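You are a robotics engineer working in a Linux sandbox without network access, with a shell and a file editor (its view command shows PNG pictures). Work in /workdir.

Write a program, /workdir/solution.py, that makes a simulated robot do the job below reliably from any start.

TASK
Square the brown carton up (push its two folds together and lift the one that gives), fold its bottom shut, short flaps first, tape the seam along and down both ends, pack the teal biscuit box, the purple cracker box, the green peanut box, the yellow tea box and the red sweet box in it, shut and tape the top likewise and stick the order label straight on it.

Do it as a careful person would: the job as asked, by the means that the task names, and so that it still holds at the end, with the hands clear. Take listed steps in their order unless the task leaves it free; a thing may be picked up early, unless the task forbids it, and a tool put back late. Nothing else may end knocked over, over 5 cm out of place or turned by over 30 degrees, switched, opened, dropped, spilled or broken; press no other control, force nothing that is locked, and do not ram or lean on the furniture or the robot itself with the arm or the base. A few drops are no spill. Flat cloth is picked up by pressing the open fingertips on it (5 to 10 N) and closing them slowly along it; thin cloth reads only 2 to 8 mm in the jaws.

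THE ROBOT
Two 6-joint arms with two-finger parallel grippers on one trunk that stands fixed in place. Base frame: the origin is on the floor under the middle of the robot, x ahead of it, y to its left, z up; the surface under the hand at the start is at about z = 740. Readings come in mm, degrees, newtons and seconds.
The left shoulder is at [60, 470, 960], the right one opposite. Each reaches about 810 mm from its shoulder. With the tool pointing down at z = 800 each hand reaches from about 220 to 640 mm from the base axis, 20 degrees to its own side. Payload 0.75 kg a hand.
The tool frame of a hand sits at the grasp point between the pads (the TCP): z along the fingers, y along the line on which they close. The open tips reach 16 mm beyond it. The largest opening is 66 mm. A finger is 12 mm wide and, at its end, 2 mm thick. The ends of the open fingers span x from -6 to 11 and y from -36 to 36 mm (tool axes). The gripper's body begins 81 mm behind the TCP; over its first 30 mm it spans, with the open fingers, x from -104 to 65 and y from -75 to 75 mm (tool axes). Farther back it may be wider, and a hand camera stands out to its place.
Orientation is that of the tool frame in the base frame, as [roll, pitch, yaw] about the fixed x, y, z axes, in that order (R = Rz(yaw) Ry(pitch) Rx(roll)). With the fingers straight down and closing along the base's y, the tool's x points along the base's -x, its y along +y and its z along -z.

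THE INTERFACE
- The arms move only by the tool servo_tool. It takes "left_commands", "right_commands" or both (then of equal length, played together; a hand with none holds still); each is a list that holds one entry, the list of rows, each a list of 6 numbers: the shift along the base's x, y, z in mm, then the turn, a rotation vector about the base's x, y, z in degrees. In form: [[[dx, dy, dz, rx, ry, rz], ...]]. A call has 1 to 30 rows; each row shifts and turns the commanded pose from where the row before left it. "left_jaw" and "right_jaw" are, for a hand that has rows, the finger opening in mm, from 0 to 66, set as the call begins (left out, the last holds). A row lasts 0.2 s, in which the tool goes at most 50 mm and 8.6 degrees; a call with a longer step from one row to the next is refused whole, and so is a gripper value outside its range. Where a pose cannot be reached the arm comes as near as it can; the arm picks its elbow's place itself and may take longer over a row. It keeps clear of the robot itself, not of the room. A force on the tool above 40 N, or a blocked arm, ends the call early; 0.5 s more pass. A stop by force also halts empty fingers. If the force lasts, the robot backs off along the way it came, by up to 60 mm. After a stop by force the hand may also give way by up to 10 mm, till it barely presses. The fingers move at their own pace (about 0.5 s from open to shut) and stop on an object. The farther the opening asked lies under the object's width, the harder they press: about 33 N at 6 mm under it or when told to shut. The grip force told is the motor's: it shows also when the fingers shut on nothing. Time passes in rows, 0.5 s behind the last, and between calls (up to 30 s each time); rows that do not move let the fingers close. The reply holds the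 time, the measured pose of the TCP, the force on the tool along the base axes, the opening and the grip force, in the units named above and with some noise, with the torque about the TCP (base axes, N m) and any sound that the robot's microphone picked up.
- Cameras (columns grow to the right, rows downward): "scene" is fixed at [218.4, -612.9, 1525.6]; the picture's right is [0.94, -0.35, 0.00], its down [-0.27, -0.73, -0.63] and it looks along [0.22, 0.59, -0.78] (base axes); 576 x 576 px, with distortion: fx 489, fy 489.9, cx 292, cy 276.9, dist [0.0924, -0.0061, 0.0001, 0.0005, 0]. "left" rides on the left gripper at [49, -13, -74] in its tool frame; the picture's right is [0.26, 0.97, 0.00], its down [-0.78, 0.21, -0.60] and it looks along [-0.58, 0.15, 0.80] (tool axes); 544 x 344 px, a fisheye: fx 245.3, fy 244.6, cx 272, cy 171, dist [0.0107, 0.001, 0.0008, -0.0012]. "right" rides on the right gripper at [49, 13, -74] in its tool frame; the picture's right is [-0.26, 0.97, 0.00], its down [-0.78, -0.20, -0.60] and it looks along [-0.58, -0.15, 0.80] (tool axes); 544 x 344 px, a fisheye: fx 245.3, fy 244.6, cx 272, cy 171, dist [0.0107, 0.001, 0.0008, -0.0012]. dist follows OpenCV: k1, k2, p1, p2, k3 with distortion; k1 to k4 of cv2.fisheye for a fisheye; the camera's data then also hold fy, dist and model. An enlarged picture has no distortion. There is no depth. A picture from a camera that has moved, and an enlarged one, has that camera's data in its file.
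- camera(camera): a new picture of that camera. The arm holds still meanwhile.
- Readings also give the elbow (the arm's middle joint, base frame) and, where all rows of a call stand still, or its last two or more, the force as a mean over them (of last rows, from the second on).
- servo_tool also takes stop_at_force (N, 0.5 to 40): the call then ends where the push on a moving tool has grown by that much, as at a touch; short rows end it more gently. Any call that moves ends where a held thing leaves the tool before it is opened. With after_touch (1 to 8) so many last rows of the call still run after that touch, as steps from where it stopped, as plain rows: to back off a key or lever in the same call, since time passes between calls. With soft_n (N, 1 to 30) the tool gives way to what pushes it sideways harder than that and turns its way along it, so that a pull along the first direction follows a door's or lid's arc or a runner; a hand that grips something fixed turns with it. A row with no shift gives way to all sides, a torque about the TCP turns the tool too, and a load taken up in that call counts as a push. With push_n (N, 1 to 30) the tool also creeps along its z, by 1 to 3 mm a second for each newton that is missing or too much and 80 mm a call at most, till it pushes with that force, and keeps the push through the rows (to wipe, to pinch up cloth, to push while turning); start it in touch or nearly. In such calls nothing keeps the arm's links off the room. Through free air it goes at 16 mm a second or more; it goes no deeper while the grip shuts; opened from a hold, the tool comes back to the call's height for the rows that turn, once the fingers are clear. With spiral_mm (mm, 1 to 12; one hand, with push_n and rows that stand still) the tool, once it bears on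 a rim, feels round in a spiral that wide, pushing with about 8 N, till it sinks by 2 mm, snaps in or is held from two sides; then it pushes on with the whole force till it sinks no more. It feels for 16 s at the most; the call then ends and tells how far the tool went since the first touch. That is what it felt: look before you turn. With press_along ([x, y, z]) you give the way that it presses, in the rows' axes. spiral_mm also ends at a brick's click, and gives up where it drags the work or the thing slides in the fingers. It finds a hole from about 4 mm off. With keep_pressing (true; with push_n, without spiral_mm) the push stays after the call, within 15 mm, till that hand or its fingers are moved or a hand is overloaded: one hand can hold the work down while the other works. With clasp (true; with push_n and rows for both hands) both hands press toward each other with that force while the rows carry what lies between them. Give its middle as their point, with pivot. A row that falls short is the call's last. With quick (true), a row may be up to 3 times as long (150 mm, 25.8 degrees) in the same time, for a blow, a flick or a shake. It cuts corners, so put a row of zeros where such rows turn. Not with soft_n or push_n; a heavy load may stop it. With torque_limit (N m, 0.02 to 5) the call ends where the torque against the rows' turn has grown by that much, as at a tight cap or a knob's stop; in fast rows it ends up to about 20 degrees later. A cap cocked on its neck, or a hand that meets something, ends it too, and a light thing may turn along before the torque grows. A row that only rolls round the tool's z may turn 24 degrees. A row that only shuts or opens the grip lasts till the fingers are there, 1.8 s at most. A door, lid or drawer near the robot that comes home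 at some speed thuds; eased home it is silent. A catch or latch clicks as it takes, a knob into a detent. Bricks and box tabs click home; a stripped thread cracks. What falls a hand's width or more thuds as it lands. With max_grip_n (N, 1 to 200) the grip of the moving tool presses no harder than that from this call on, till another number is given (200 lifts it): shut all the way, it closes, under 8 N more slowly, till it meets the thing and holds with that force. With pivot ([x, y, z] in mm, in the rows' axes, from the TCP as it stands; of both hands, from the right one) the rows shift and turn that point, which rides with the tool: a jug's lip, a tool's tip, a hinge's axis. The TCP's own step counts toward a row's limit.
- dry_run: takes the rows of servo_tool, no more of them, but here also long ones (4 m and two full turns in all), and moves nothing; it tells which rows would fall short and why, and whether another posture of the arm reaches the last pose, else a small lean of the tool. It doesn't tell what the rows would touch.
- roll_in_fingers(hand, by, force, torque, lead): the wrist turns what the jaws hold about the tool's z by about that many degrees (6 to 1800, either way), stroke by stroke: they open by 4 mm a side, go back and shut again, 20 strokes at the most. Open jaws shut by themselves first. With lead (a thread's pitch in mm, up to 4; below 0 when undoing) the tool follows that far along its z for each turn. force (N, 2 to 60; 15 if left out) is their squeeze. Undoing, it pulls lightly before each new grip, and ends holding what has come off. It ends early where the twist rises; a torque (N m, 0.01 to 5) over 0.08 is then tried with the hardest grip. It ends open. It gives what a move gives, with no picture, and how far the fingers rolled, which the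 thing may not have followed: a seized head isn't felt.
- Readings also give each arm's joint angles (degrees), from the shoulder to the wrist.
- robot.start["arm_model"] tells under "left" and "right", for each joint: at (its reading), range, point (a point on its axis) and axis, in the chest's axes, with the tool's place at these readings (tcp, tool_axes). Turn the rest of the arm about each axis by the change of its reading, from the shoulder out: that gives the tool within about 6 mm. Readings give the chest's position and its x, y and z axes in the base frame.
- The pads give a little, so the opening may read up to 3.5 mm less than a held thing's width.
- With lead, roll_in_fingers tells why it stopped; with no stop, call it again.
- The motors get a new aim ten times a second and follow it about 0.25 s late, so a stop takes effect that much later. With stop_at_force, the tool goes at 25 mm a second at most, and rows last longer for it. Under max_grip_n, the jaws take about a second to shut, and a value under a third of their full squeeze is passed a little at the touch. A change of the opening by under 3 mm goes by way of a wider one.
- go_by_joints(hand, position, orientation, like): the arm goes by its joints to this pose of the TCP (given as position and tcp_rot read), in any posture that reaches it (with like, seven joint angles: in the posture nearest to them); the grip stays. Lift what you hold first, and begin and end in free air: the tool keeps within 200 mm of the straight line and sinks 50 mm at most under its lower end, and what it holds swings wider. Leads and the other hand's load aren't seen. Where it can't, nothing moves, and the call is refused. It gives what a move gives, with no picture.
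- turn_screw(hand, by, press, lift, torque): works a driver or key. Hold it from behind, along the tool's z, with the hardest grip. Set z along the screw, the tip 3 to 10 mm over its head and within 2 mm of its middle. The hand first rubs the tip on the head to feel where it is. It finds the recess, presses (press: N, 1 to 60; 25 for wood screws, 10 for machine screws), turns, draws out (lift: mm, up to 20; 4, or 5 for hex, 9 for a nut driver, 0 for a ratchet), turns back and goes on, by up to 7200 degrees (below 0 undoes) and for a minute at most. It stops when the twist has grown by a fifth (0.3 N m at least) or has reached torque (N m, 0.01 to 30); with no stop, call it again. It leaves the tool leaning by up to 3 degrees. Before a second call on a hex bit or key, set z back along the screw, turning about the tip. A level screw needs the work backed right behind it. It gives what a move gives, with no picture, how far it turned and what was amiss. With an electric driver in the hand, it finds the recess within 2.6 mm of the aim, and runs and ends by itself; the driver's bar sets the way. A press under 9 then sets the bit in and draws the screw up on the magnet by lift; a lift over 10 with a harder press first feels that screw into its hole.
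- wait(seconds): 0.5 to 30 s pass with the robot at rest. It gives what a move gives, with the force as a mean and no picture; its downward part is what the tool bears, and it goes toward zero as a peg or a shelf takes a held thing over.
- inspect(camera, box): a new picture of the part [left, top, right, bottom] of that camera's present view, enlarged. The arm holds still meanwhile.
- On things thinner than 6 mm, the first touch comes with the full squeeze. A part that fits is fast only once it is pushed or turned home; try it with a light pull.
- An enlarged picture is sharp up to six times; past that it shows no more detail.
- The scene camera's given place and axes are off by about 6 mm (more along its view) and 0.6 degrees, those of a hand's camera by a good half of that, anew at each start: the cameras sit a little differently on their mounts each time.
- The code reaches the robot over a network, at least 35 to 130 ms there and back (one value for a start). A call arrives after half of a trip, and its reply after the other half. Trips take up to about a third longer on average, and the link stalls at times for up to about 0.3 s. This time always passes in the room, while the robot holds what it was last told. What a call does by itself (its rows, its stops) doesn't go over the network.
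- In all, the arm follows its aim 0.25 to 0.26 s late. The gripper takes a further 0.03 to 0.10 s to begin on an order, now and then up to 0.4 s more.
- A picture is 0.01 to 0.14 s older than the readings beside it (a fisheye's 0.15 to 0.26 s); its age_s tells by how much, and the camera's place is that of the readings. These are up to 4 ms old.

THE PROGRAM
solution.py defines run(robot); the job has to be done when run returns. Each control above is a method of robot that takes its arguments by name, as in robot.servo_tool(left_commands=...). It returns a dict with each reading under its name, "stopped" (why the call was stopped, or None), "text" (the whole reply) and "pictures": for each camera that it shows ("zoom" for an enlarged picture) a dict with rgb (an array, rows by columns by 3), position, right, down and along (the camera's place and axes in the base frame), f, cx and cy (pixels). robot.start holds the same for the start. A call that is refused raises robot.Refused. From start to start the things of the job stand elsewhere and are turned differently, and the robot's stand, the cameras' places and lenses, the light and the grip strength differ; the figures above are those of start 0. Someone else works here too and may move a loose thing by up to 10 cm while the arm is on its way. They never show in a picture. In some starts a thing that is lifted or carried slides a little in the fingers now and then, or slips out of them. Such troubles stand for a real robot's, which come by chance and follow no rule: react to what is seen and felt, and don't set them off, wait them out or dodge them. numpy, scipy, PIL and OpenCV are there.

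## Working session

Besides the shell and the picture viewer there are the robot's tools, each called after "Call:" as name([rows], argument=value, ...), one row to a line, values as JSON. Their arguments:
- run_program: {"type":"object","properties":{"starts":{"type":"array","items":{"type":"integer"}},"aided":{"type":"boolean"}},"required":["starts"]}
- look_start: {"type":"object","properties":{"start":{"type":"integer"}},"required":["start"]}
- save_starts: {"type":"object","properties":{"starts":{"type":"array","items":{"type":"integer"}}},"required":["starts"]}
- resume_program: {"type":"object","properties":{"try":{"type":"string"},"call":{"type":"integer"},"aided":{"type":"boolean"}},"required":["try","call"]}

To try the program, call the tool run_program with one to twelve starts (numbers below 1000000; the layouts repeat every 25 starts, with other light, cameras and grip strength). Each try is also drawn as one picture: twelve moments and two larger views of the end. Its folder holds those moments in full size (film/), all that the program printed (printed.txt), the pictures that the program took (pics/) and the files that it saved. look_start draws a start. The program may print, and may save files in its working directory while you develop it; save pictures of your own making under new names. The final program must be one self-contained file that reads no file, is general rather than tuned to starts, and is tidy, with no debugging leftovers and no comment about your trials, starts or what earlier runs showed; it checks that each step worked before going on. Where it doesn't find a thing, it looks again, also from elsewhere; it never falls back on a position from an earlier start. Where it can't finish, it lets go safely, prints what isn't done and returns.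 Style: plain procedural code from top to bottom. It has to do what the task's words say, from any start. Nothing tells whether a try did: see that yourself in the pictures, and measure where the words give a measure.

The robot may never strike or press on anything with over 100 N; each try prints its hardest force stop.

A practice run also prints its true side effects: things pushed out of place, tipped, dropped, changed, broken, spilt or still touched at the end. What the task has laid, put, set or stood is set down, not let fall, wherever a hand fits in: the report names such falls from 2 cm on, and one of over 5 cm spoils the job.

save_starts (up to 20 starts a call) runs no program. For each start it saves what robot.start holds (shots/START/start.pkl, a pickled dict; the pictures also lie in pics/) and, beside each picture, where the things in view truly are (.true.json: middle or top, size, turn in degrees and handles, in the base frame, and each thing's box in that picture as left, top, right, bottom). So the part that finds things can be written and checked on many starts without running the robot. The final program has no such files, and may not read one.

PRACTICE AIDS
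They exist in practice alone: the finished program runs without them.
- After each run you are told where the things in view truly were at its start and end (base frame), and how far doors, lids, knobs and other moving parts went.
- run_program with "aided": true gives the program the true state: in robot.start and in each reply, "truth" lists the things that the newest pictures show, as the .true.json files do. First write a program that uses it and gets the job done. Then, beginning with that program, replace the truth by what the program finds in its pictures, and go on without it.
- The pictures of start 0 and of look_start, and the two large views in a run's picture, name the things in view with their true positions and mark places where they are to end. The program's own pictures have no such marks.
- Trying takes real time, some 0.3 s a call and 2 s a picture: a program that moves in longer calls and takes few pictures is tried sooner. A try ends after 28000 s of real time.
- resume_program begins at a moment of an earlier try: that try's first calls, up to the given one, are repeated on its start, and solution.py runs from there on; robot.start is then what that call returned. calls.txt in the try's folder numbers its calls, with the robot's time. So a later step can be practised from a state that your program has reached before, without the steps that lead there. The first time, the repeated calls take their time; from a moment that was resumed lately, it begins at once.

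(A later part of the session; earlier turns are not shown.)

```bash
cd /workdir && cat dev/stubs.py dev/tail.py dev/sol.py tools/mock2.py tools/build.py; cat /tmp/t1.py
```

```text
# ======== truth stubs
def mark(tag):
    if MOCK[0]: return
    W = S.carton.pose if 'carton' in vars(S) else np.eye(4)
    show(tag, [a for a in ARMS if norm(S.q[a] - PARK) > 1], W)
    if MARK: MARK[0](tag)
MARK = []
def refresh():
    if not MOCK[0]: call('inspect', camera='scene', box=[0, 0, 576, 576]) if False else None
def true_carton():
    K = carton_truth(); W = work(K); legs = LEGS if K[2, 0] < 0 else 0; end = 'bottom' if legs else 'top'; c = standing(W, legs)
    for k, v in TRUTH.items():
        if end + ' flap' in k:
            p = apply(inverse(W), v['pivot']); c.flaps[(LEFT_END if p[0] > 0 else RIGHT_END) if abs(p[0]) > abs(p[1]) else (NEAR if p[1] > 0 else FAR)] = v['now']
    return c
def find_carton():
    if MOCK[0]: return S.carton
    kshow(); return note_carton(true_carton())
def true_box(name):
    t = next((v for k, v in TRUTH.items() if k.startswith(name) and k.endswith('box')), None)
    return t and pose(t['centre'], rz(t['yaw']))
def find_box(name):
    T = None if MOCK[0] else true_box(name)
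    return S.boxes[name] if T is None else note_box(name, T)
def bshow():
    if MOCK[0]: return
    W = true_carton().pose
    print('   boxes', ' '.join(f"{k.split()[0]} {apply(inverse(W), v['centre']).round().astype(int)} y{wrap(v['yaw'] - turn_of(W) - 90, 180):.0f} t{v['tilt']}" for k, v in TRUTH.items() if k.endswith('box') and norm(apply(inverse(W), v['centre'])[:2]) < 130))
def stub_room(start):
    T = {}
    for f in glob.glob(f'/workdir/shots/{start % 25}/pics/*.true.json'):
        j = __import__('json').load(open(f)); T.update({t['name']: t for t in (j if isinstance(j, list) else j['things'])})
    S.room, S.boxes = furniture(), {}
    for k, t in T.items():
        if k.endswith('box'): note_box(k.split()[0], pose(t['centre'], rz(t['yaw'])))
    t = T['order label']; note_label(pose(t['centre'], rz(t['yaw'] + 90)))
    return T
def mock_width(arm):
    p = apply(goal(arm), FINGERTIP)
    for name, blocks in S.room.items():
        if (name in BOXES or name == 'gun') and distances(p[None], stacked(blocks)).min() < -3: return 22 if name == 'gun' else BOXES[name][1] - 2
    return 0
def find_gun():
    t = None if MOCK[0] else TRUTH.get('red tape gun')
    return S.gun if t is None else note_gun(pose(t['centre'], rz(t['yaw'])))
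def why(arm, options, jaw, ignore=(), load=EMPTY, n=8):
    other = ARMS[arm == 'left']; room = {**S.room, other: arm_blocks(other, S.q[other], opening(other))}; out = []
    for k, o in enumerate(options):
        best = None
        for q in solutions(arm, o.way[0]):
            path = follow(arm, q, o.way)
            if path and (best is None or ease(path) > ease(best)): best = path
        if best is None:
            out.append((-99, f'{k}: no path; reachable ' + ''.join('y' if solutions(arm, T) else 'n' for T in o.way))); continue
        P = np.array(best); c = {name: min(clearance(arm, q, stacked(b), jaw, load) for q in best) for name, b in room.items() if name not in ignore}
        out.append((ease(best), f"{k}: ease {ease(best):.0f} q {P.min(0).round().astype(int)}..{P.max(0).round().astype(int)} " + ' '.join(f'{a} {b:.0f}' for a, b in c.items() if b < 16)))
    for e, t in sorted(out, key=lambda x: -x[0])[:n]: print('   ', t)
_approach = approach
def approach(arm, options, jaw, what, ignore=(), least=3):
    try: return _approach(arm, options, jaw, what, ignore, least)
    except Trouble as e:
        if 'cannot get at' in str(e): why(arm, options, jaw, ignore, S.load[arm])
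        raise
def find_label():
    t = None if MOCK[0] else TRUTH.get('order label')
    return S.label if t is None else note_label(pose(t['centre'], rz(t['yaw'] + 90)))
def lshow():
    t = None if MOCK[0] else TRUTH.get('order label')
    if t: print('     label', apply(inverse(S.carton.pose), t['centre']), 'yaw', round(wrap(t['yaw'] + 90 - turn_of(S.carton.pose))), t['tilt'], t['foot_top_z'])
def true_tube():
    walls = {k: v for k, v in TRUTH.items() if k.endswith('wall')}; k, b = next(iter(walls.items())); ax = vec(*b['axis']); yaw = heading(ax if ax[0] > 0 else -ax)
    angle = 180 - b['now'] if k == 'back wall' else b['now']
    if 'brown carton' in TRUTH: return SimpleNamespace(pose=on_table(*TRUTH['brown carton']['centre'][:2], TRUTH['brown carton']['yaw'] + 90), angle=angle)
    y = {'back wall': -150 * cos(angle), 'left wall': 110 - 75 * cos(angle) + 1.75 * sin(angle), 'right wall': -110 - 75 * cos(angle) - 1.75 * sin(angle)}[k]
    return SimpleNamespace(pose=on_table(*b['centre'][:2], yaw) @ pose((0, -y, 0)), angle=angle)
def find_tube():
    return S.tube if MOCK[0] else note_tube(true_tube())
def layout_room(n):
    d = pickle.load(open('/workdir/dev/layouts.pkl', 'rb'))[n % 25]
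    S.room, S.boxes = furniture(), {}
    for k, T in d['boxes'].items(): note_box(k, T)
    note_label(d['L']); S.gun_home = note_gun(d['G']); note_neighbours(d['G']); note_tube(SimpleNamespace(pose=d['F'], angle=2))
    S.leftmost = max(T[1, 3] for T in S.boxes.values()) + 10
    return d
def idle(n):
    S.offset, S.mount, S.trim, S.slack = ({arm: np.zeros(6) for arm in ARMS} for _ in range(4)); S.scene_error = np.zeros(6)
    S.load = dict.fromkeys(ARMS, EMPTY); S.q = {a: PARK.copy() for a in ARMS}; S.reading = {a + '_gripper_width': 66 for a in ARMS}
    return layout_room(n)


# ======== dev tail
import atexit, pickle, glob, copy, sys
np.set_printoptions(precision=1, suppress=True, linewidth=200)
LOG = []
TRUTH = {}
MOCK = [False]
_call = call
def snapshot(): return copy.deepcopy({k: v for k, v in vars(S).items() if k not in ('robot', 'views', 'bundle')})
def note(r):
    if 'truth' in r:
        TRUTH.clear(); TRUTH.update({t['name'].replace('brown carton ', ''): t for t in r['truth']})
def call(name, **kw):
    r = _call(name, **kw); note(r); LOG.append((name, kw, r, snapshot()))
    if r.get('stopped'): print(f'  [{len(LOG)}] STOP', r['stopped'])
    return r
def save_log():
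    if not MOCK[0] and hasattr(S, 'robot'): pickle.dump((FIRST[0] or S.robot.start, LOG), open('log2.pkl', 'wb'))
FIRST = [None]
atexit.register(save_log)
def resume(robot, run, n):
    st, log = pickle.load(open(logfile(run), 'rb'))
    FIRST[0] = st; LOG[:] = log[:n]; vars(S).update(copy.deepcopy(log[n - 1][3])); S.robot = robot
    for e in LOG: note(e[2])
    vars(S).setdefault('load', dict.fromkeys(ARMS, EMPTY))
    if log[n - 1][2].get('stopped'):
        for a in ARMS:
            if a + '_commands' in log[n - 1][1]: restart_from_reading(a)
    if MOCK[0]: robot.sync(S, LOG)
def show(tag='', arms=ARMS, W=np.eye(4)):
    if MOCK[0]: return
    o = f"[{len(LOG)}] {tag}"
    for a in arms:
        T = where(a); Wi = inverse(W); p = apply(Wi, apply(T, FINGERTIP)); g = apply(Wi, apply(goal(a), FINGERTIP))
        o += f" |{a[0].upper()} {p.round().astype(int)} e{(p - g).round().astype(int)} r{norm(difference(goal(a), T)[3:]):.0f} F{(Wi[:3, :3] @ felt(a)).round().astype(int)} w{opening(a):.0f}"
    for l in S.reading['text'].split('\n'):
        if not l.startswith(('time_s', 'left_', 'right_', 'chest', 'left joints', 'right joints', 'stops so far', 'stopped')) and l.strip(): o += ' >>' + l[:160]
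    print(o)

def logfile(run, name='log2.pkl'): return (glob.glob(f'/workdir/runs/{run}/{name}') or sorted(glob.glob(f'/workdir/runs/{run}*/{name}')))[0]
def resume_old(robot, run, n):
    st, log = pickle.load(open(logfile(run, 'log.pkl'), 'rb'))
    vars(S).update(pickle.load(open(logfile('044_start2'), 'rb'))[1][-1][3]); S.robot = robot; FIRST[0] = st
    for name, kw, r, cmd in log[:n]:
        note(r)
        if 'left_position' in r: S.reading = r
    for a in ARMS: restart_from_reading(a)
    S.command = {a: log[n - 1][3][a].copy() for a in ARMS}
    LOG[:] = [(name, kw, r, snapshot()) for name, kw, r, cmd in log[:n]]
    if MOCK[0]: robot.sync(S, LOG)
KP = {'brown carton': (0, 0, -76.75), 'back wall': (0, 0, 76.75), 'left wall': (0, 111.75, 0), 'right wall': (0, -111.75, 0)}
for _e, _s in (('bottom', -1), ('top', 1)):
    KP.update({f'front {_e} flap': (_s * 55.5, 0, -76.75), f'back {_e} flap': (_s * 55.5, 0, 76.75), f'left {_e} flap': (_s * 51.5, 111.75, 0), f'right {_e} flap': (_s * 51.5, -111.75, 0)})
def carton_truth():
    """x: towards the top end, y: towards the left wall, z: towards the back wall"""
    a = np.array([KP[k] for k in TRUTH if k in KP], float); b = np.array([v['pivot'] if 'flap' in k else v['centre'] for k, v in TRUTH.items() if k in KP], float)
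    R = Rotation.align_vectors(b - b.mean(0), a - a.mean(0))[0].as_matrix()
    return pose(b.mean(0) - R @ a.mean(0), R)
def work(K):
    u = K[:3, 1] * vec(1, 1, 0); u = unit(u if u[1] > 0 else -u)
    return pose(vec(K[0, 3], K[1, 3], 740), rz(heading(u)))
def kshow():
    K = carton_truth()
    if not MOCK[0]:
        print(f'  K{len(LOG)}', K[:3, 3].round(), 'up', round(-K[2, 0], 2), 'h', round(heading(K[:3, 1])), ' '.join(f"{''.join(w[0] for w in k.split()) if 'wall' in k else k.split()[0][:2]+k.split()[1][0].upper()}={v['now']:.0f}" for k, v in sorted(TRUTH.items()) if 'now' in v and ('wall' in k and k[0] == 'b' or 'flap' in k and abs(v['now']) > 2.5)))
    return K
SCENE = []
def zoom(p, size=400):
    if not SCENE:
        st = FIRST[0] or S.robot.start; SCENE.append(as_view('scene', st['pictures']['scene']))
    v = SCENE[0]; v.pose = stepped(v.given, S.scene_error)
    uv = project(v, p); h = min(size / 2 * v.focal[0] / norm(np.asarray(p) - v.pose[:3, 3]), 287)
    u, w = np.clip(uv, h, 576 - h)
    return as_view('scene', call('inspect', camera='scene', box=[int(u - h), int(w - h), int(u + h), int(w + h)])['pictures']['zoom'])
_spell = spell_out
def spell_out(starts, paths, speed, turn):
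    rows = _spell(starts, paths, speed, turn)
    for a in rows if MOCK[0] and 'room' in vars(S) and not QUIET[0] else ():
        o = ''; other = ARMS[a == 'left']
        for name, blocks in {**S.room, **({} if other in rows else {other: arm_blocks(other, S.q[other], opening(other))})}.items():
            st = stacked(blocks); c = min(clearance(a, r[0], st, opening(a), S.load[a]) for r in rows[a])
            if c < 8 and not (name == 'carton' and c > -1.9 and c < 8 and any(norm(r[1]) for r in rows[a])): o += f' {name} {c:.0f}'
        if o: print(f'   call {len(LOG) + 1} {a}:{o}')
    return rows
QUIET = [False]
def gun_truth():
    t = TRUTH['red tape gun']; c = vec(*t['centre']); v = c - vec(*t['handles'][0]); y = where('right')[:3, 1]
    if 'grasp' in vars(S): y = y * np.sign(S.grasp[1, 1])
    x = unit(v - y * (v @ y))
    return pose(c, np.column_stack([x, y, np.cross(x, y)]))
def gshow():
    if MOCK[0] or 'red tape gun' not in TRUTH: return S.grasp
    G = inverse(gun_truth()) @ where('right'); print('  tool in gun', G[:3, 3], 'beta', round(heading((-G[2, 2], G[0, 2]))), {k: v for k, v in TRUTH['red tape gun'].items() if k in ('yaw', 'tilt')}); return G
"""from sol import * : the program's functions for offline work"""
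import glob as _g
for _f in sorted(_g.glob('/workdir/src/*.py'))+['/workdir/dev/tail.py','/workdir/dev/stubs.py']: exec(compile(open(_f).read(),_f,'exec'))
MOCK[0]=True
from PIL import Image
import json,time
def put(ims,cols=1,name='/workdir/view/m.png',scale=1):
    h=max(i.shape[0] for i in ims);w=max(i.shape[1] for i in ims);R=(len(ims)+cols-1)//cols
    M=np.zeros((h*R,w*cols,3),np.uint8)
    for k,i in enumerate(ims):
        if i.ndim==2: i=np.dstack([i]*3)
        M[k//cols*h:k//cols*h+i.shape[0],k%cols*w:k%cols*w+i.shape[1]]=i
    if scale!=1: M=cv2.resize(M,None,fx=scale,fy=scale,interpolation=cv2.INTER_AREA)
    Image.fromarray(M).save(name)
def getlog(run): return pickle.load(open(logfile(run),'rb'))
def logviews(log,final=None):
    """views of all pictures in a log; final = state whose calibration to use"""
    V=[]
    for n,(name,kw,r,st) in enumerate(log):
        if name in('camera','inspect'):
            vars(S).update(copy.deepcopy(st))
            if final: vars(S).update({k:copy.deepcopy(final[k]) for k in('offset','mount','scene_error')})
            v=as_view(kw['camera'],r['pictures'][kw['camera'] if name=='camera' else 'zoom']);v.n=n+1;v.truth=r.get('truth');v.state=st;V.append(v)
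    return V
"""runs solution.py against a kinematic stand-in"""
import sys,os,copy,pickle;import numpy as np;os.chdir('/tmp')
g={};exec(compile(open('/workdir/solution.py').read(),'/workdir/solution.py','exec'),g);g['MOCK'][0]=True
from types import SimpleNamespace;G=SimpleNamespace(**g);S=G.S
class Robot:
    def __init__(s):
        s.start=pickle.load(open(f'/workdir/shots/{sys.argv[1] if len(sys.argv)>1 else 2}/start.pkl','rb'));s.r=s.start;s.t=0;s.n=0;s.pics=dict(s.start['pictures'])
        s.q={a:np.delete(np.array(s.r[a+'_joint angles']),2) for a in G.ARMS};s.cmd={a:G.forward(a,s.q[a]) for a in G.ARMS};s.jaw={a:66 for a in G.ARMS}
    def sync(s,S,log):
        s.r=S.reading;s.cmd=copy.deepcopy(S.command);s.q={a:G.nearest(a,s.cmd[a],S.q[a]) for a in G.ARMS};s.n=len(log);s.jaw={a:s.r[a+'_gripper_width'] for a in G.ARMS}
    def reply(s):
        r={k:v for k,v in s.r.items() if k not in('truth','pictures')};r['stopped']=None;r['text']='';r['time_s']=round(s.t,1);r['pictures']={}
        for a in G.ARMS:
            q=S.q[a]-S.offset[a];T=G.forward(a,q)
            r[a+'_position']=list(T[:3,3]);r[a+'_tcp_rot']=list(G.Rotation.from_matrix(T[:3,:3]).as_euler('xyz',degrees=True));r[a+'_joint angles']=list(np.insert(q,2,0));r[a+'_gripper_width']=s.jaw[a]
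        return r
    def servo_tool(s,**k):
        s.n+=1;seq={a:[s.q[a]] for a in G.ARMS}
        for a in G.ARMS:
            s.jaw[a]=k.get(a+'_jaw',s.jaw[a]) if k.get(a+'_jaw')!=0 else g['mock_width'](a);rows=k.get(a+'_commands',[[]])[0];worst=99;q5=99;jump=0
            for w in rows:
                assert np.linalg.norm(w[:3])<=50 and np.linalg.norm(w[3:])<=8.6
                s.cmd[a]=G.stepped(s.cmd[a],np.array(w));q=G.nearest(a,s.cmd[a],s.q[a])
                if q is None: worst=-99;continue
                jump=max(jump,np.abs(q-s.q[a]).max());s.q[a]=q;worst=min(worst,G.margin(q));q5=min(q5,abs(q[4]));seq[a].append(q)
            if rows: n=len(rows)
            if worst<2 or jump>20: print(f'!! call {s.n} {a} margin {worst:.0f} q5 {q5:.0f} jump {jump:.0f}',s.q[a],s.cmd[a][:3,3])
        s.t+=.2*n+.6
        if 'check_rows' in g: g['check_rows'](s.n,seq,s.jaw)
        return s.reply()
    def go_by_joints(s,hand,position,orientation,like):
        s.n+=1;s.cmd[hand]=G.pose(position,G.Rotation.from_euler('xyz',orientation,degrees=True).as_matrix());s.q[hand]=G.nearest(hand,s.cmd[hand],s.q[hand]);return s.reply()
    def wait(s,seconds): s.n+=1;s.t+=seconds;return s.reply()
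    def camera(s,camera,**k): s.n+=1;return {'pictures':{camera:s.pics[camera],'zoom':s.pics[camera]},'stopped':None,'text':''}
    inspect=camera
R=Robot();g['run'](R);print('mock ok, time',round(R.t),'calls',R.n)
"""build.py [exp file]: solution.py = src/* (+ dev tail + experiment)"""
import sys,glob
src=''.join(open(f).read() for f in sorted(glob.glob('/workdir/src/*.py')))
if len(sys.argv)>1: src+=open('/workdir/dev/tail.py').read()+open('/workdir/dev/stubs.py').read()+'\n\n'+open(sys.argv[1]).read()
open('/workdir/solution.py','w').write(src)
import sys; sys.path.insert(0,'/workdir/dev')
from sol import *
for n in range(25):
    d=idle(n); t=time.time(); tube=S.tube
    R=right_fold_options(tube); b=choose('right',R,0,['carton','table','left'],least=-3)
    if not b: print(n,'no right'); why('right',R,0,['carton','table','left'],n=3); continue
    L=left_fold_options(tube,b.give,b.along); l=choose('left',L,0,['carton','table','right'],least=-3)
    T=inverse(tube.pose)@b.way[1]
    o=f'{n} R give {b.give} along {b.along} tilt {math.degrees(math.acos(-T[2,2])):.0f} to {heading(T[:3,2]):.0f} cost {b.cost:.1f} score {b.score:.0f}'
    if l:
        T=inverse(tube.pose)@l.way[1]; o+=f' | L x {apply(T,FINGERTIP)[0]:.0f} tilt {math.degrees(math.acos(-T[2,2])):.0f} to {heading(T[:3,2]):.0f} last {math.degrees(math.acos(-l.way[-1][2,2])):.0f} ease {ease(follow("left",l.first,l.way)):.0f} cost {l.cost:.1f} score {l.score:.0f}'
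    print(o,f'{time.time()-t:.1f}s')
    if not l: why('left',L,0,['carton','table','right'],n=2)
```

```bash
cd /workdir && cat src/60_flaps.py src/70_tape.py src/75_flip.py
```

```text
# ---------------------------------------------------------------- folding the flaps
# A finger presses a flap's edge straight down while it follows the edge's arc, so the light carton does not slide.

def edge_of(carton, side, angle, along, reach=FLAP):
    return apply(flap_frame(carton, side, angle), (CARD / 2, along, reach))


def short_flap_way(carton, side, tilt, across):
    """One of the open fingers leans over the flap's edge and pushes it shut; then the two go down astride its hinge."""
    sign, way = (1 if side == LEFT_END else -1), []
    for angle in (0, 6, 12, 22, 35, 50, 65, 80, 95):
        R = carton.pose[:3, :3] @ ry(-sign * np.interp(angle, (50, 95), (30, 0))) @ aim(-90, tilt)
        back = 18 if angle <= 50 else 0
        face = vec(2.5, -sign * (35 + 0.42 * back), 16 - back)
        way.append(tip(edge_of(carton, side, angle, sign * across, FLAP if back else 57), R, face))
    for u, below in ((90, 12), (92, 35), (101, 35)):
        way.append(carton.pose @ tip(vec(sign * u, across, carton.legs + SIDES[side][2] - below), aim(-90, tilt)))
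    return [shifted(way[0], UP * 45), shifted(way[0], UP * 10), *way]


def short_flap_options(carton, side):
    return [option(short_flap_way(carton, side, tilt, across), abs(tilt - 24) / 4) for tilt, across in ((18, -20), (24, -30), (30, -40))]


def fold_short_flap(side):
    """The card springs back, so the flap is squeezed far past shut and held there for a while."""
    *way, astride, low, squeeze = approach("right", short_flap_options(find_carton(), side), 66, "a short flap", ["carton"]).way
    run_way("right", way[1], speed=15)
    settle("right")
    run_way("right", [pressing(T, -UP * force) for T, force in zip(way[2:], (3, 7, 7, 7, 7, 6, 5, 4, 4))]
            + [pressing(astride, -UP * 5)], speed=8, turn=4)
    mark("astride")
    run_way("right", pressing(low, -UP * 5), 50, speed=8)
    mark("low")
    run_way("right", squeeze, 22, speed=4, hold=3, max_grip_n=15)
    mark("squeezed")
    call("wait", seconds=10)
    run_way("right", [low, astride], 50, speed=8, max_grip_n=200)
    run_way("right", [shifted(astride, UP * 50), shifted(astride, UP * 130)], 66, speed=20)
    S.carton.flaps[side] = 90
    note_carton(S.carton)
    mark("left")


def long_flap_way(carton, side, steepest, skew):
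    """The undersides of the spread fingers lie across the flap's edge."""
    way = []
    for angle in (0, 5, 10, 20, 30, 40, 50, 60, 70, *((80, 86) if side == NEAR else (76,))):
        tilt = min(steepest, 134 - angle) if side == NEAR else 60
        edge = edge_of(carton, side, angle, 10 if side == NEAR else -10) - carton.pose[:3, 1] * CARD / 2 * (1 if side == NEAR else -1)
        way.append(tip(edge, carton.pose[:3, :3] @ aim(-90, tilt) @ rotation(unit((1, 0, 0.27)) * skew), vec(13.4, 0, -4)))
    return [shifted(way[0], UP * 40), shifted(way[0], UP * 10), *way]


def long_flap_options(carton, side):
    return [option(long_flap_way(carton, side, tilt, skew), (84 - tilt) / 4 + abs(skew) / 5)
            for tilt in ((84, 73, 62) if side == NEAR else (84,)) for skew in (0, -12, 12, -22, 22)]


def fold_long_flap(side):
    way = approach("right", long_flap_options(find_carton(), side), 36, "a long flap", ["carton"]).way
    run_way("right", way[1], speed=15)
    settle("right")
    run_way("right", [pressing(way[2], -UP * 3)] + [pressing(T, -UP * 8.5) for T in way[3:]], speed=8, turn=4)
    mark("long")
    if side == NEAR:
        call("wait", seconds=4)
        run_way("right", shifted(way[-2], UP * 110 + S.carton.pose[:3, 1] * 20))
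    S.carton.flaps[side] = 50 if side == NEAR else 88
    note_carton(S.carton)


def on_top(carton, u, v, above, towards, tilt):
    return carton.pose @ tip(vec(u, v, carton.legs + HEIGHT + above), aim(towards, tilt))


def holding_options(carton):
    """The left hand's spread fingertips on both long flaps, at the left end."""
    return [option([on_top(carton, 84, 0, above, 180, tilt) for above in (70, 32, 4, 0)], abs(tilt - 48) / 3) for tilt in (40, 48, 56)]


def hold_flaps():
    way = approach("left", holding_options(find_carton()), 62, "the long flaps", ["carton"]).way
    run_way("left", way[1])
    settle("left")
    run_way("left", [way[2], pressing(way[3], -UP * 18)], speed=10)
    run_way("right", [goal("right"), shifted(goal("right"), UP * 40 - S.carton.pose[:3, 0] * 20)], speed=15)
    S.carton.flaps = [90] * 4
    note_carton(S.carton)
    mark("held")


# ---------------------------------------------------------------- taping

HANDLE = vec(-37.3, -17.7, -16.4)
GUN_HELD = pose((-50, -17.7, -6), ry(-50) @ aim(0, 0, 180))  # lifted, it swings till its handle rests on the hand


@functools.cache
def gun_load():
    to_tool = inverse(GUN_HELD)
    return load_of(placed(to_tool, GUN), 5.5, apply(to_tool, (20, 0, 0)), apply(to_tool, ROLLER), seat=-1)


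def gun_options(G, heights=(110, 45, 0)):
    """The fingers astride the front of the handle; a little askew where the wrist needs that."""
    options = []
    for pitch, lean, turn in itertools.product((33, 22), (0, -6, 6, -11, 11), (0, -5, 5)):
        grasp = tip(HANDLE, rz(turn) @ rx(lean) @ ry(-pitch) @ aim(0, 0, 180), vec(0, 0, 16))
        options.append(option([shifted(G @ grasp, UP * up) for up in heights], (33 - pitch) / 5 + abs(lean) / 2 + abs(turn) / 2, grasp=grasp))
    return options


def put_gun_back():
    above = approach("right", gun_options(S.gun_home, (115, 75)), 22, "the gun's place", least=-3)
    T = S.gun_home @ above.grasp
    run_way("right", above.way[1])
    settle("right", within=4)
    run_way("right", shifted(T, UP * 45), speed=15)
    S.load["right"] = EMPTY
    run_way("right", [pressing(shifted(T, UP * 25), UP * 3), pressing(shifted(T, UP * 2), UP)], speed=6, hold=2)
    run_way("right", goal("right"), 50, hold=2)
    run_way("right", shifted(T, UP * 60), speed=15)
    note_gun(S.gun_home)


def gun_at(carton, u, above, lean):
    """The tool pose that has the roller's axis over the seam, this far above the top, with the gun leaning along it."""
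    R = carton.pose[:3, :3] @ ry(-lean) @ np.column_stack([(0, 0, -1), (-1, 0, 0), (0, 1, 0)])
    return tip(apply(carton.pose, (u, 0, carton.legs + HEIGHT + above)), R, ROLLER) @ GUN_HELD


def fetch_gun():
    grasp = approach("right", gun_options(S.gun), 50, "the tape gun", ["gun"]).grasp
    T = find_gun() @ grasp
    run_way("right", shifted(T, UP * 40))
    settle("right")
    run_way("right", T, speed=12)
    run_way("right", T, 0, hold=3)
    mark("gun gripped")
    run_way("right", [pressing(shifted(T, UP * 30), UP * 5.5), pressing(shifted(T, UP * 110), UP * 5.5)], speed=15)
    S.load["right"], S.force["right"] = gun_load(), np.zeros(3)
    del S.room["gun"]
    mark("gun lifted")


def taping_way(carton):
    """Up the right end, along the seam and down the left end, hopping over the edges: the stages of the gun's way."""
    wall = HALF_LONG + ROLLER_RADIUS
    stages = dict(start=[(-wall - 30, -25, 8), (-wall - 14, -47, 8)], first_end=[(-wall, -47, 8), (-wall, -7, 8)],
                  hop_up=[(-wall - 4, -3, 8), (-wall - 3, 21, 3), (-103, 21, 0)], first_half=[(-103, 12, 0), (-50, 12, 0)],
                  second_half=[(0, 12, 0), (98, 12, 0)],
                  hop_down=[(98, 22, 0), *((108, 22, lean) for lean in (-10, -22, -34, -46, -58)), (wall + 7, 16, -58), (wall + 7, -7, -58)],
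                  last_end=[(wall, -7, -58), (wall, -42, -58)], cut=[(wall, -42, lean) for lean in (-49, -40, -32)],
                  away=[(wall + 40, -40, -32), (wall + 30, 50, -25), (40, 70, 0)])
    return SimpleNamespace(**{name: [gun_at(carton, *place) for place in places] for name, places in stages.items()})


def taping_options(carton):
    return [option([T for stage in vars(taping_way(carton)).values() for T in stage])]


def steadying_options(carton):
    """The left hand's closed fingertips on the far edge of the top, clear of the gun."""
    return [option([on_top(carton, 60, -62, above, towards, tilt) for above in (45, 6, 0)], abs(towards - 130) / 3 + (tilt - 58) / 2)
            for towards in (120, 130, 140) for tilt in (58, 66)]


def tape_seam():
    carton = find_carton()
    way, (u, v) = taping_way(carton), carton.pose[:3, :2].T

    def roll(stage, force, speed):
        run_way("right", [pressing(T, force) for T in stage], speed=speed, turn=5, hold=1)

    approach("right", taping_options(carton), opening("right"), "the seam", ["carton", "left"], least=-5)
    run_way("right", way.start, speed=20)
    settle("right")
    run_way("right", way.first_end[0], speed=4)
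    roll(way.first_end[:1], u * 9, 4)
    mark("touch")
    roll(way.first_end[1:], u * 9, 5)
    mark("first end")
    run_way("right", way.hop_up, speed=6)
    settle("right")
    roll(way.first_half[:1], -UP * 8, 4)
    roll(way.first_half[1:], -UP * 8, 8)
    mark("first half")
    run_way("left", [goal("left"), shifted(goal("left"), UP * 30)], speed=15)
    steady = approach("left", steadying_options(carton), 0, "the carton's top", ["carton", "right"]).way
    run_way("left", [steady[1], pressing(steady[2], -UP * 18)], speed=10)
    mark("steady")
    roll(way.second_half, -UP * 8, 8)
    mark("second half")
    run_way("right", way.hop_down, speed=6)
    settle("right")
    roll(way.last_end[:1], -u * 10, 4)
    mark("touch")
    roll(way.last_end[1:], -u * 10, 5)
    mark("last end")
    roll(way.cut, -u * 8, 5)
    mark("cut")
    run_way("right", way.away[0], speed=8)
    run_way("right", way.away[1:], speed=20)
    mark("away")
    run_way("left", steady[::-1], speed=20)


# ---------------------------------------------------------------- turning the carton over

CLASP_HEIGHT, CLASP_LIFT, CLASP_FORCE = 112, 165, 8


def turning_over(start, end, sense):
    """The poses of the carton's frame, raised to the height at which it is clasped: up, round and down."""
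    stages = [(0, CLASP_HEIGHT), *((t, CLASP_LIFT) for t in np.linspace(0, 1, 13)), (1, CLASP_LIFT - 15),
              (1, LEGS + HEIGHT - CLASP_HEIGHT)]
    poses = [stepped(start, difference(start, end) * t) @ pose(UP * height, rx(sense * 180 * t)) for t, height in stages]
    for C in poses[1:-2]:
        C[0, 3] += max(0, 350 - apply(C, (HALF_LONG, 0, 0))[0])
    return poses


def clasp_way(poses, side, turns):
    """A hand's way on the carton's left (1) or right (-1) end, from clear of the wall to clear of it again."""
    way = [C @ tip(vec(side * HALF_LONG, 0, 0), R) for C, R in zip(poses, turns)]
    return [shifted(way[0], poses[0][:3, 0] * 18 * side + UP * 8), *way, shifted(way[-1], poses[-1][:3, 0] * 15 * side + UP * 10)]


def driver_options(start, end):
    """The left hand turns the carton with its spread fingertips, on which it rocks to keep off the table."""
    options = []
    for sense, roll, first, last in itertools.product((1, -1), (0, 180), (15, 30, 42), (20, 32, 45)):
        pitches = [first] + [0] * 13 + [-0.7 * last, -last]
        way = clasp_way(turning_over(start, end, sense), 1, [aim(180, 90 - pitch, roll) for pitch in pitches])
        options.append(option(way, (first + last) / 20))
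    return options


def pivot_options(poses):
    """The carton turns on the right hand's closed fingertips."""
    options = []
    for oblique, tilt, roll in itertools.product((-45, -35, -20), (50, 60, 70), (-60, 0, 60, 120, 180)):
        R = aim(oblique, tilt, roll)
        if apply(tip(vec(0, 0, 0), R), surface(hand_blocks("right")))[:, 0].max() < -18:
            way = clasp_way(poses, -1, itertools.repeat(R))
            options.append(option(way, 25 * (1 - cos(oblique) * sin(tilt))))
    return options


def clasp(left_way, right_way, poses):
    """Both hands press on the carton's ends while they go their ways."""
    left, right = ([pressing(T, sign * CLASP_FORCE * C[:3, 0]) for T, C in zip(way[1:], poses)]
                   for way, sign in ((left_way, -1), (right_way, 1)))
    settle(*ARMS)
    both([left_way[1], left[0]], [right_way[1], right[0]], speed=6, hold=2)
    mark("clasped")
    both(left[1:], right[1:], speed=11, turn=5, hold=2)
    mark("moved")
    both(left_way[-2:], right_way[-2:], speed=8)


def turn_over(place):
    start = find_carton().pose
    driver = approach("left", driver_options(start, place), 60, "the carton's left end", ["carton"], least=0)
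    poses = turning_over(start, place, 0)
    clasp(driver.way, approach("right", pivot_options(poses), 0, "the carton's right end", ["carton"], least=0).way, poses)
    note_carton(standing(place, 0))


def sliding_options(carton, place):
    """The left hand's spread fingertips and the right hand's closed ones shove the carton along the table."""
    poses = [stepped(carton.pose, difference(carton.pose, place) * t) @ pose(UP * (70 + carton.legs / 2)) for t in np.linspace(0, 1, 6)]
    return poses, [option(clasp_way(poses, 1, itertools.repeat(aim(180, tilt))), abs(tilt - 50) / 5) for tilt in (35, 42, 50, 60)]


def slide_carton(place):
    poses, options = sliding_options(S.carton, place)
    driver = approach("left", options, 60, "the carton's left end", ["carton"], least=0)
    pivot = approach("right", pivot_options(poses), 0, "the carton's right end", ["carton"], least=0)
    clasp(driver.way, pivot.way, poses)
    note_carton(standing(place, S.carton.legs, S.carton.flaps))
```

```bash
cd /workdir && cat src/80_pack.py src/85_label.py src/88_places.py
```

```text
# ---------------------------------------------------------------- packing

GRIP_DEPTH, GRIP_INSET, PACK_TILT = 10, 15, 26
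# The hand fits only into the middle of the carton, so each box is lowered there and pushes the one before it aside.
# Along the carton: where it is lowered, how far it pushes and where it stays.
PACKING = (("teal", -30, -30, -30), ("green", 29, -36, 34), ("yellow", -22, 37, 36), ("purple", -24, -24, -24), ("red", 0, 0, 0))


def box_grasp(name, turn, along, tilt, roll=0, depth=GRIP_DEPTH):
    """The tool pose in a box's frame."""
    return pose(R=rz(turn)) @ tip(vec(along, 0, BOXES[name][2] / 2 - depth), aim(0, tilt, roll))


def from_above(T, cost=0.0, **more):
    return option([shifted(T, UP * 55 - T[:3, 2] * 15), T], cost, **more)


def packing_grasps(name, T):
    grasps = [(box_grasp(name, turn, BOXES[name][0] / 2 - GRIP_INSET, tilt), tilt) for turn in (0, 180) for tilt in (14, 20, 26)]
    return [from_above(T @ grasp, (tilt - 14) / 3, grasp=grasp) for grasp, tilt in grasps]


def jaw_for(name):
    return min(66, BOXES[name][1] + 20)


def holds_box(arm, name):
    return -5 < opening(arm) - BOXES[name][1] < 3


def pick_box(arm, name, options):
    """Grips the box in the best of these ways and lifts it. Tells whether the hand has it."""
    expected = S.boxes[name]
    best = approach(arm, options, jaw_for(name), f"the {name} box", [name])
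    rise = best.way[0][:3, 3] - best.way[1][:3, 3]
    found = find_box(name)
    if norm(difference(expected, found) / (12, 12, 12, 6, 6, 6)) > 1:
        return False
    T = found @ best.grasp
    run_way(arm, [shifted(T, rise), shifted(T, UP * 20)])
    settle(arm)
    run_way(arm, T, speed=10)
    if (where(arm) - T)[2, 3] < 5:
        settle(arm)
        run_way(arm, goal(arm), 0, hold=3)
    mark("gripped")
    if holds_box(arm, name):
        S.grasp, to_tool = best.grasp, inverse(best.grasp)
        S.load[arm] = load_of([block(to_tool, BOXES[name])], 1, to_tool[:3, 3])
        run_way(arm, shifted(T, rise), speed=18)
        mark("lifted")
    if holds_box(arm, name):
        del S.room[name]
        return True
    S.load[arm] = EMPTY
    run_way(arm, goal(arm), 66, hold=2)
    run_way(arm, shifted(T, rise), speed=18)
    return False


def put_box(arm, name, places):
    best = approach(arm, places, opening(arm), f"a place for the {name} box", least=-2)
    T = best.way[1]
    run_way(arm, shifted(T, UP * 12))
    settle(arm)
    run_way(arm, shifted(T, -UP), speed=8, hold=1)
    run_way(arm, goal(arm), jaw_for(name), hold=2)
    S.load[arm] = EMPTY
    run_way(arm, best.way[0], speed=20)
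    note_box(name, T @ inverse(S.grasp))


def packer_for(name, T, packers, least):
    """The arm that can grip a box lying so in the way that packing needs, if there is one."""
    ranked = [(best.score, arm) for arm in packers if (best := choose(arm, packing_grasps(name, T), jaw_for(name), [name, *ARMS], least=5))]
    return max(ranked)[1] if ranked and max(ranked)[0] > least else None


def handy_places(name, carrier, packers):
    """Places on the table from which the box can be packed, the likeliest first."""
    places = []
    for arm, x, y, swing in itertools.product(packers, range(345, 630, 35), range(-330, 340, 35), (0, -25, 25)):
        reach = [norm((x, y) - SHOULDER[a][:2]) for a in (arm, carrier)]
        T = on_table(x, y, heading((x, y) - SHOULDER[arm][:2]) + swing, BOXES[name][2] / 2)
        if max(reach) < 690 and y < S.leftmost and (room := free_round(name, [block(T, BOXES[name])])) > 20:
            places.append((sum(max(0, r - 540) for r in reach) + abs(swing) - 2 * min(room, 50), T))
    return (T for _, T in sorted(places, key=lambda place: place[0]) if packer_for(name, T, packers, 16))


def any_grasps(name, T):
    grasps = [(box_grasp(name, turn, along * BOXES[name][0], tilt, roll, 14), tilt / 15 + abs(along) * 4)
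              for turn in (0, 180) for along in (0, -0.3) for tilt in (0, 18, 34, 48) for roll in (0, 180)]
    return [from_above(T @ grasp, cost, grasp=grasp) for grasp, cost in grasps]


def carry_nearer(name, packers):
    """Carries the box to a handy place, if a hand can grip it where it lies."""
    ranked = [(best.score, arm, best) for arm in ARMS for grasp in any_grasps(name, S.boxes[name])
              if (best := choose(arm, [grasp], jaw_for(name), [name, *ARMS], least=5))]
    places = {arm: list(itertools.islice(handy_places(name, arm, packers), 14)) for arm in {entry[1] for entry in ranked}}
    for _, arm, grasp in sorted(ranked, key=lambda entry: -entry[0]):
        ends = [from_above(T @ pose(R=rz(turn)) @ grasp.grasp, k / 2) for k, T in enumerate(places[arm]) for turn in (0, 180)]
        end = choose(arm, ends, jaw_for(name), [name, *ARMS], least=8)
        if end:
            park(ARMS[arm == "left"])
            if pick_box(arm, name, [option(grasp.way, grasp=grasp.grasp)]):
                put_box(arm, name, [option(end.way)])
            return True
    return False


def drag_nearer(name):
    """Pulls a box that no hand can grip towards the nearer shoulder, with the spread fingertips on its top."""
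    T, size = S.boxes[name], BOXES[name]
    arm = min(ARMS, key=lambda arm: norm(T[:3, 3] - SHOULDER[arm]))
    home, options = heading(SHOULDER[arm] - T[:3, 3]), []
    for way_off, distance, twist in itertools.product((0, -25, 25, -50, 50, -75, 75), (70, 110), (0, -25, 25, -50, 50)):
        step = np.r_[rz(home + way_off)[:, 0] * distance, 0, 0, twist]
        end = stepped(T, step)
        room = free_round(name, [block(stepped(T, step * t), size) for t in (0.25, 0.5, 0.75, 1)])
        awkward = norm((end[:3, 3] - SHOULDER[arm])[:2]) - 90 * abs(cos(turn_of(end) - home))
        for side, tilt in itertools.product((90, -90), (35, 45, 55)) if room > 6 else ():
            press = tip(vec(0, 0, size[2] / 2), aim(side, tilt))
            way = [shifted(T @ press, UP * 35), T @ press, end @ press, shifted(end @ press, UP * 45)]
            options.append(option(way, max(awkward - 560, 0) / 4 - min(room, 25) / 2 + abs(twist) / 12, press=press, step=step))
    park(ARMS[arm == "left"])
    best = approach(arm, options, min(size[0] - 30, 60), f"the {name} box", [name])
    T = find_box(name)
    run_way(arm, shifted(T @ best.press, UP * 12))
    settle(arm)
    end = stepped(T, best.step)
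    run_way(arm, [T @ best.press, pressing(T @ best.press, -UP * 6)], speed=6, hold=1)
    mark("pressed")
    run_way(arm, pressing(end @ best.press, -UP * 6), speed=10, turn=4, hold=1)
    mark("dragged")
    run_way(arm, [end @ best.press, shifted(end @ best.press, UP * 45)], speed=15)
    note_box(name, end)


def take_box(name, packers):
    """Moves the box till an arm can pack it, picks it up, and returns that arm."""
    for _ in range(9):
        arm = packer_for(name, find_box(name), packers, 10)
        if arm:
            park(ARMS[arm == "left"])
            if pick_box(arm, name, packing_grasps(name, S.boxes[name])):
                return arm
        elif not carry_nearer(name, packers):
            drag_nearer(name)
    raise Trouble(f"the {name} box could not be picked up")


def in_carton(carton, u, z):
    """The hand leans across the carton, so that its two cameras pass the long flaps."""
    return carton.pose @ tip(vec(u, -44, z), ry(-u / 5) @ aim(-90, PACK_TILT))


def packers_of(carton):
    way = [in_carton(carton, *place) for place in ((0, 260), (-37, 57), (37, 57))]
    return [arm for arm in ARMS if choose(arm, [option(way)], 50, ["carton", *ARMS])]


def pack_box(name, lowered, pushed, stays):
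    arm = take_box(name, packers_of(find_carton()))
    carton = find_carton()
    floor = 49 if name == "red" else 8
    height = max(57, floor + 2 - apply(in_carton(standing(np.eye(4), 0), 0, 0), S.load[arm].points)[:, 2].min())
    way = [in_carton(carton, lowered, z) for z in (265, height + 45, height)]
    approach(arm, [option(way)], opening(arm), "the carton", ["carton"], least=-2)
    settle(arm, within=4)
    run_way(arm, way[1], speed=20)
    settle(arm)
    mark("in")
    run_way(arm, way[2], speed=8)
    mark("down")
    if pushed != lowered:
        run_way(arm, in_carton(carton, pushed, height), speed=8, hold=1)
        mark("pushed")
        run_way(arm, in_carton(carton, stays, height), speed=12)
    run_way(arm, goal(arm), opening(arm) + 12, hold=2)
    S.load[arm] = EMPTY
    mark("released")
    run_way(arm, in_carton(carton, stays, 235), speed=25)


# ---------------------------------------------------------------- labelling

PINCH, LABEL_PITCH, LABEL_ASIDE = 13, 26, 34
FREE_LENGTH = LABEL[0] - PINCH


def pinch(T, along, above, roll):
    """The fingers close one above the other, pointing along the x of this frame."""
    return T @ tip(vec(along, 0, above), aim(0, 90 - LABEL_PITCH, roll))


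def peeling_options(L):
    places = ((-45, 2), (0, 2), (-2, 18), (-18, 65), (-30, 110))
    return [option([pinch(L, PINCH - LABEL[0] / 2 + along, above, roll) for along, above in places], roll=roll) for roll in (90, -90)]


def label_place(carton):
    return carton.pose @ pose((0, LABEL_ASIDE, HEIGHT))


def laying_options(carton, roll):
    """The label's hanging end touches first; the fingers then swing down round that end."""
    arc = [(LABEL[0] / 2 - math.sqrt((FREE_LENGTH - 1.5) ** 2 - min(above, 64) ** 2), above) for above in (110, 72, 64, 48, 32, 20, 12)]
    return [option([pinch(label_place(carton), *place, roll) for place in arc + [(-70, 14), (-90, 60)]])]


def dab(carton, along, above, tilt):
    return label_place(carton) @ tip(vec(along, 0, above), aim(180, tilt))


def dabbing_options(carton):
    places = ((0, 70), (0, 0), (48, 0), (-48, 0))
    return [option([dab(carton, *place, tilt) for place in places], abs(tilt - 42) / 4, tilt=tilt) for tilt in (34, 42, 50, 58)]


def fetch_label():
    roll = approach("right", peeling_options(S.label), 24, "the label", ["feeder"]).roll
    before, at, *away = next(o.way for o in peeling_options(find_label()) if o.roll == roll)
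    run_way("right", before)
    settle("right")
    run_way("right", at, speed=10)
    settle("right")
    run_way("right", at, 0, hold=3)
    mark("pinched")
    run_way("right", away, speed=8)
    hanging = block(inverse(at) @ shifted(S.label, vec(0, 0, -30)), (100, 76, 64))
    S.load["right"] = load_of([hanging], 0, np.zeros(3))
    mark("peeled")
    return roll


def stick_label(roll):
    carton = find_carton()
    _, ready, *arc, out, away = approach("right", laying_options(carton, roll), 0, "the carton's top", ["carton"], least=-5).way
    run_way("right", ready)
    settle("right")
    mark("ready")
    run_way("right", arc, speed=5, hold=2)
    S.load["right"] = EMPTY
    mark("laid")
    tilt = approach("left", dabbing_options(carton), 44, "the label", ["carton", "right"]).tilt

    def press(along):
        run_way("left", [dab(carton, along, 10, tilt), pressing(dab(carton, along, 0, tilt), -UP * 10)], speed=10, hold=2)

    press(0)
    mark("held")
    run_way("right", shifted(arc[-1], UP * 4), 8, hold=2)
    run_way("right", out, speed=5)
    mark("out")
    run_way("right", away)
    park("right")
    for before, along in itertools.pairwise((0, -17, -34, -50, 17, 34, 50)):
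        run_way("left", dab(carton, before, 12, tilt), speed=15)
        press(along)
    run_way("left", dab(carton, 50, 70, tilt))
    mark("dabbed")


# ---------------------------------------------------------------- where the carton should stand

CLOSING_TURNS, SQUARE_TURNS = (130, 136, 142, 148), (80, 90, 100)


def task(arm, options, jaw, ignore=("carton",), load=EMPTY):
    best = choose(arm, options, jaw, [*ignore, *ARMS], load, least=0)
    return best.score if best else -math.inf


def rating(carton, tasks):
    """The score of the hardest of the tasks if the carton stood so."""
    noted, S.room["carton"], worst = S.room["carton"], carton_blocks(carton), math.inf
    for score in tasks(carton):
        worst = min(worst, score)
        if worst == -math.inf:
            break
    S.room["carton"] = noted
    return worst


def taping_tasks(carton):
    yield task("right", taping_options(carton), 22, ("carton", "gun"), gun_load())
    yield task("left", steadying_options(carton), 0)
    yield task("left", holding_options(carton), 62)
    yield task("right", gun_options(S.gun_home), 50, ("gun", "table"))


def closing_tasks(carton):
    """Folding the flaps turns the carton a little and draws it towards the robot."""
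    yield from taping_tasks(carton)
    for side in (NEAR, FAR):
        yield task("right", long_flap_options(carton, side), 36)
    for side in (LEFT_END, RIGHT_END):
        yield task("right", short_flap_options(carton, side), 66)
    for turn in (-4, 4):
        yield max(min(taping_tasks(standing(carton.pose @ pose((0, 15, 0), rz(turn)), carton.legs))), 5)


def packing_tasks(carton):
    """Better the more boxes can be packed from where they lie, and if the carton can be closed on the spot."""
    packers = packers_of(carton)
    direct = packers and [name for name in BOXES if name in S.room and packer_for(name, S.boxes[name], packers, 10)]
    yield 10 * len(direct) + 10 * len(packers) + 0.6 * max(0, rating(carton, closing_tasks)) if packers else -math.inf


def labelling_tasks(carton):
    yield task("left", dabbing_options(carton), 44)
    yield max(min(task("right", laying_options(carton, peeling.roll), 0), task("right", [peeling], 24, ("feeder",)))
              for peeling in peeling_options(S.label))


def best_place(start, turns, shape, tasks, can_bring):
    """The best place for the tasks among those that the carton, with these legs and flaps, can be brought to."""
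    rated = []
    for x, y, turn in itertools.product((375, 395, 415, 435), range(-270, 131, 20), turns):
        carton = standing(on_table(x, y, turn), *shape)
        room = free_round("carton", carton_blocks(carton))
        if room > 15 and y < S.leftmost - 60:
            bonus = min(room, 45) / 4 - norm((carton.pose - start)[:3, 3]) / 70 - abs(x - 410) / 12
            rated.append((rating(carton, tasks) + bonus, carton.pose))
    for score, place in sorted(rated, key=lambda entry: -entry[0])[:40]:
        if score > -math.inf and can_bring(place):
            return place
    raise Trouble("there is no good place for the carton")


def can_clasp(poses, drivers, low=60, wide=HALF_WIDE):
    """Whether the hands can take the carton through these poses, in which it reaches this low and this wide."""
    swept = [b for C in poses[1:] for b in placed(C, [between((-HALF_LONG, -wide, -low), (HALF_LONG, wide, 0))])]
    return free_round("carton", swept) > 5 and task("left", drivers, 60) > 0 and task("right", pivot_options(poses), 0) > -8


def standing_place(tube):
    return best_place(tube.pose, CLOSING_TURNS, (LEGS,), closing_tasks, lambda place: task("right", standing_options(tube, place), 50) > 0)


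def packing_place(carton):
    return best_place(carton.pose, CLOSING_TURNS + SQUARE_TURNS, (0,), packing_tasks,
                      lambda place: can_clasp(turning_over(carton.pose, place, 0)[:-2], driver_options(carton.pose, place), 125, 105))


def make_room_for(tasks, turns):
    """Shoves the carton to a better place, unless the tasks can be done where it stands."""
    carton = find_carton()
    if rating(carton, tasks) < 4:
        park(*ARMS)
        slide_carton(best_place(carton.pose, turns, (carton.legs, carton.flaps), tasks,
                                lambda place: can_clasp(*sliding_options(carton, place))))
        park(*ARMS)
```

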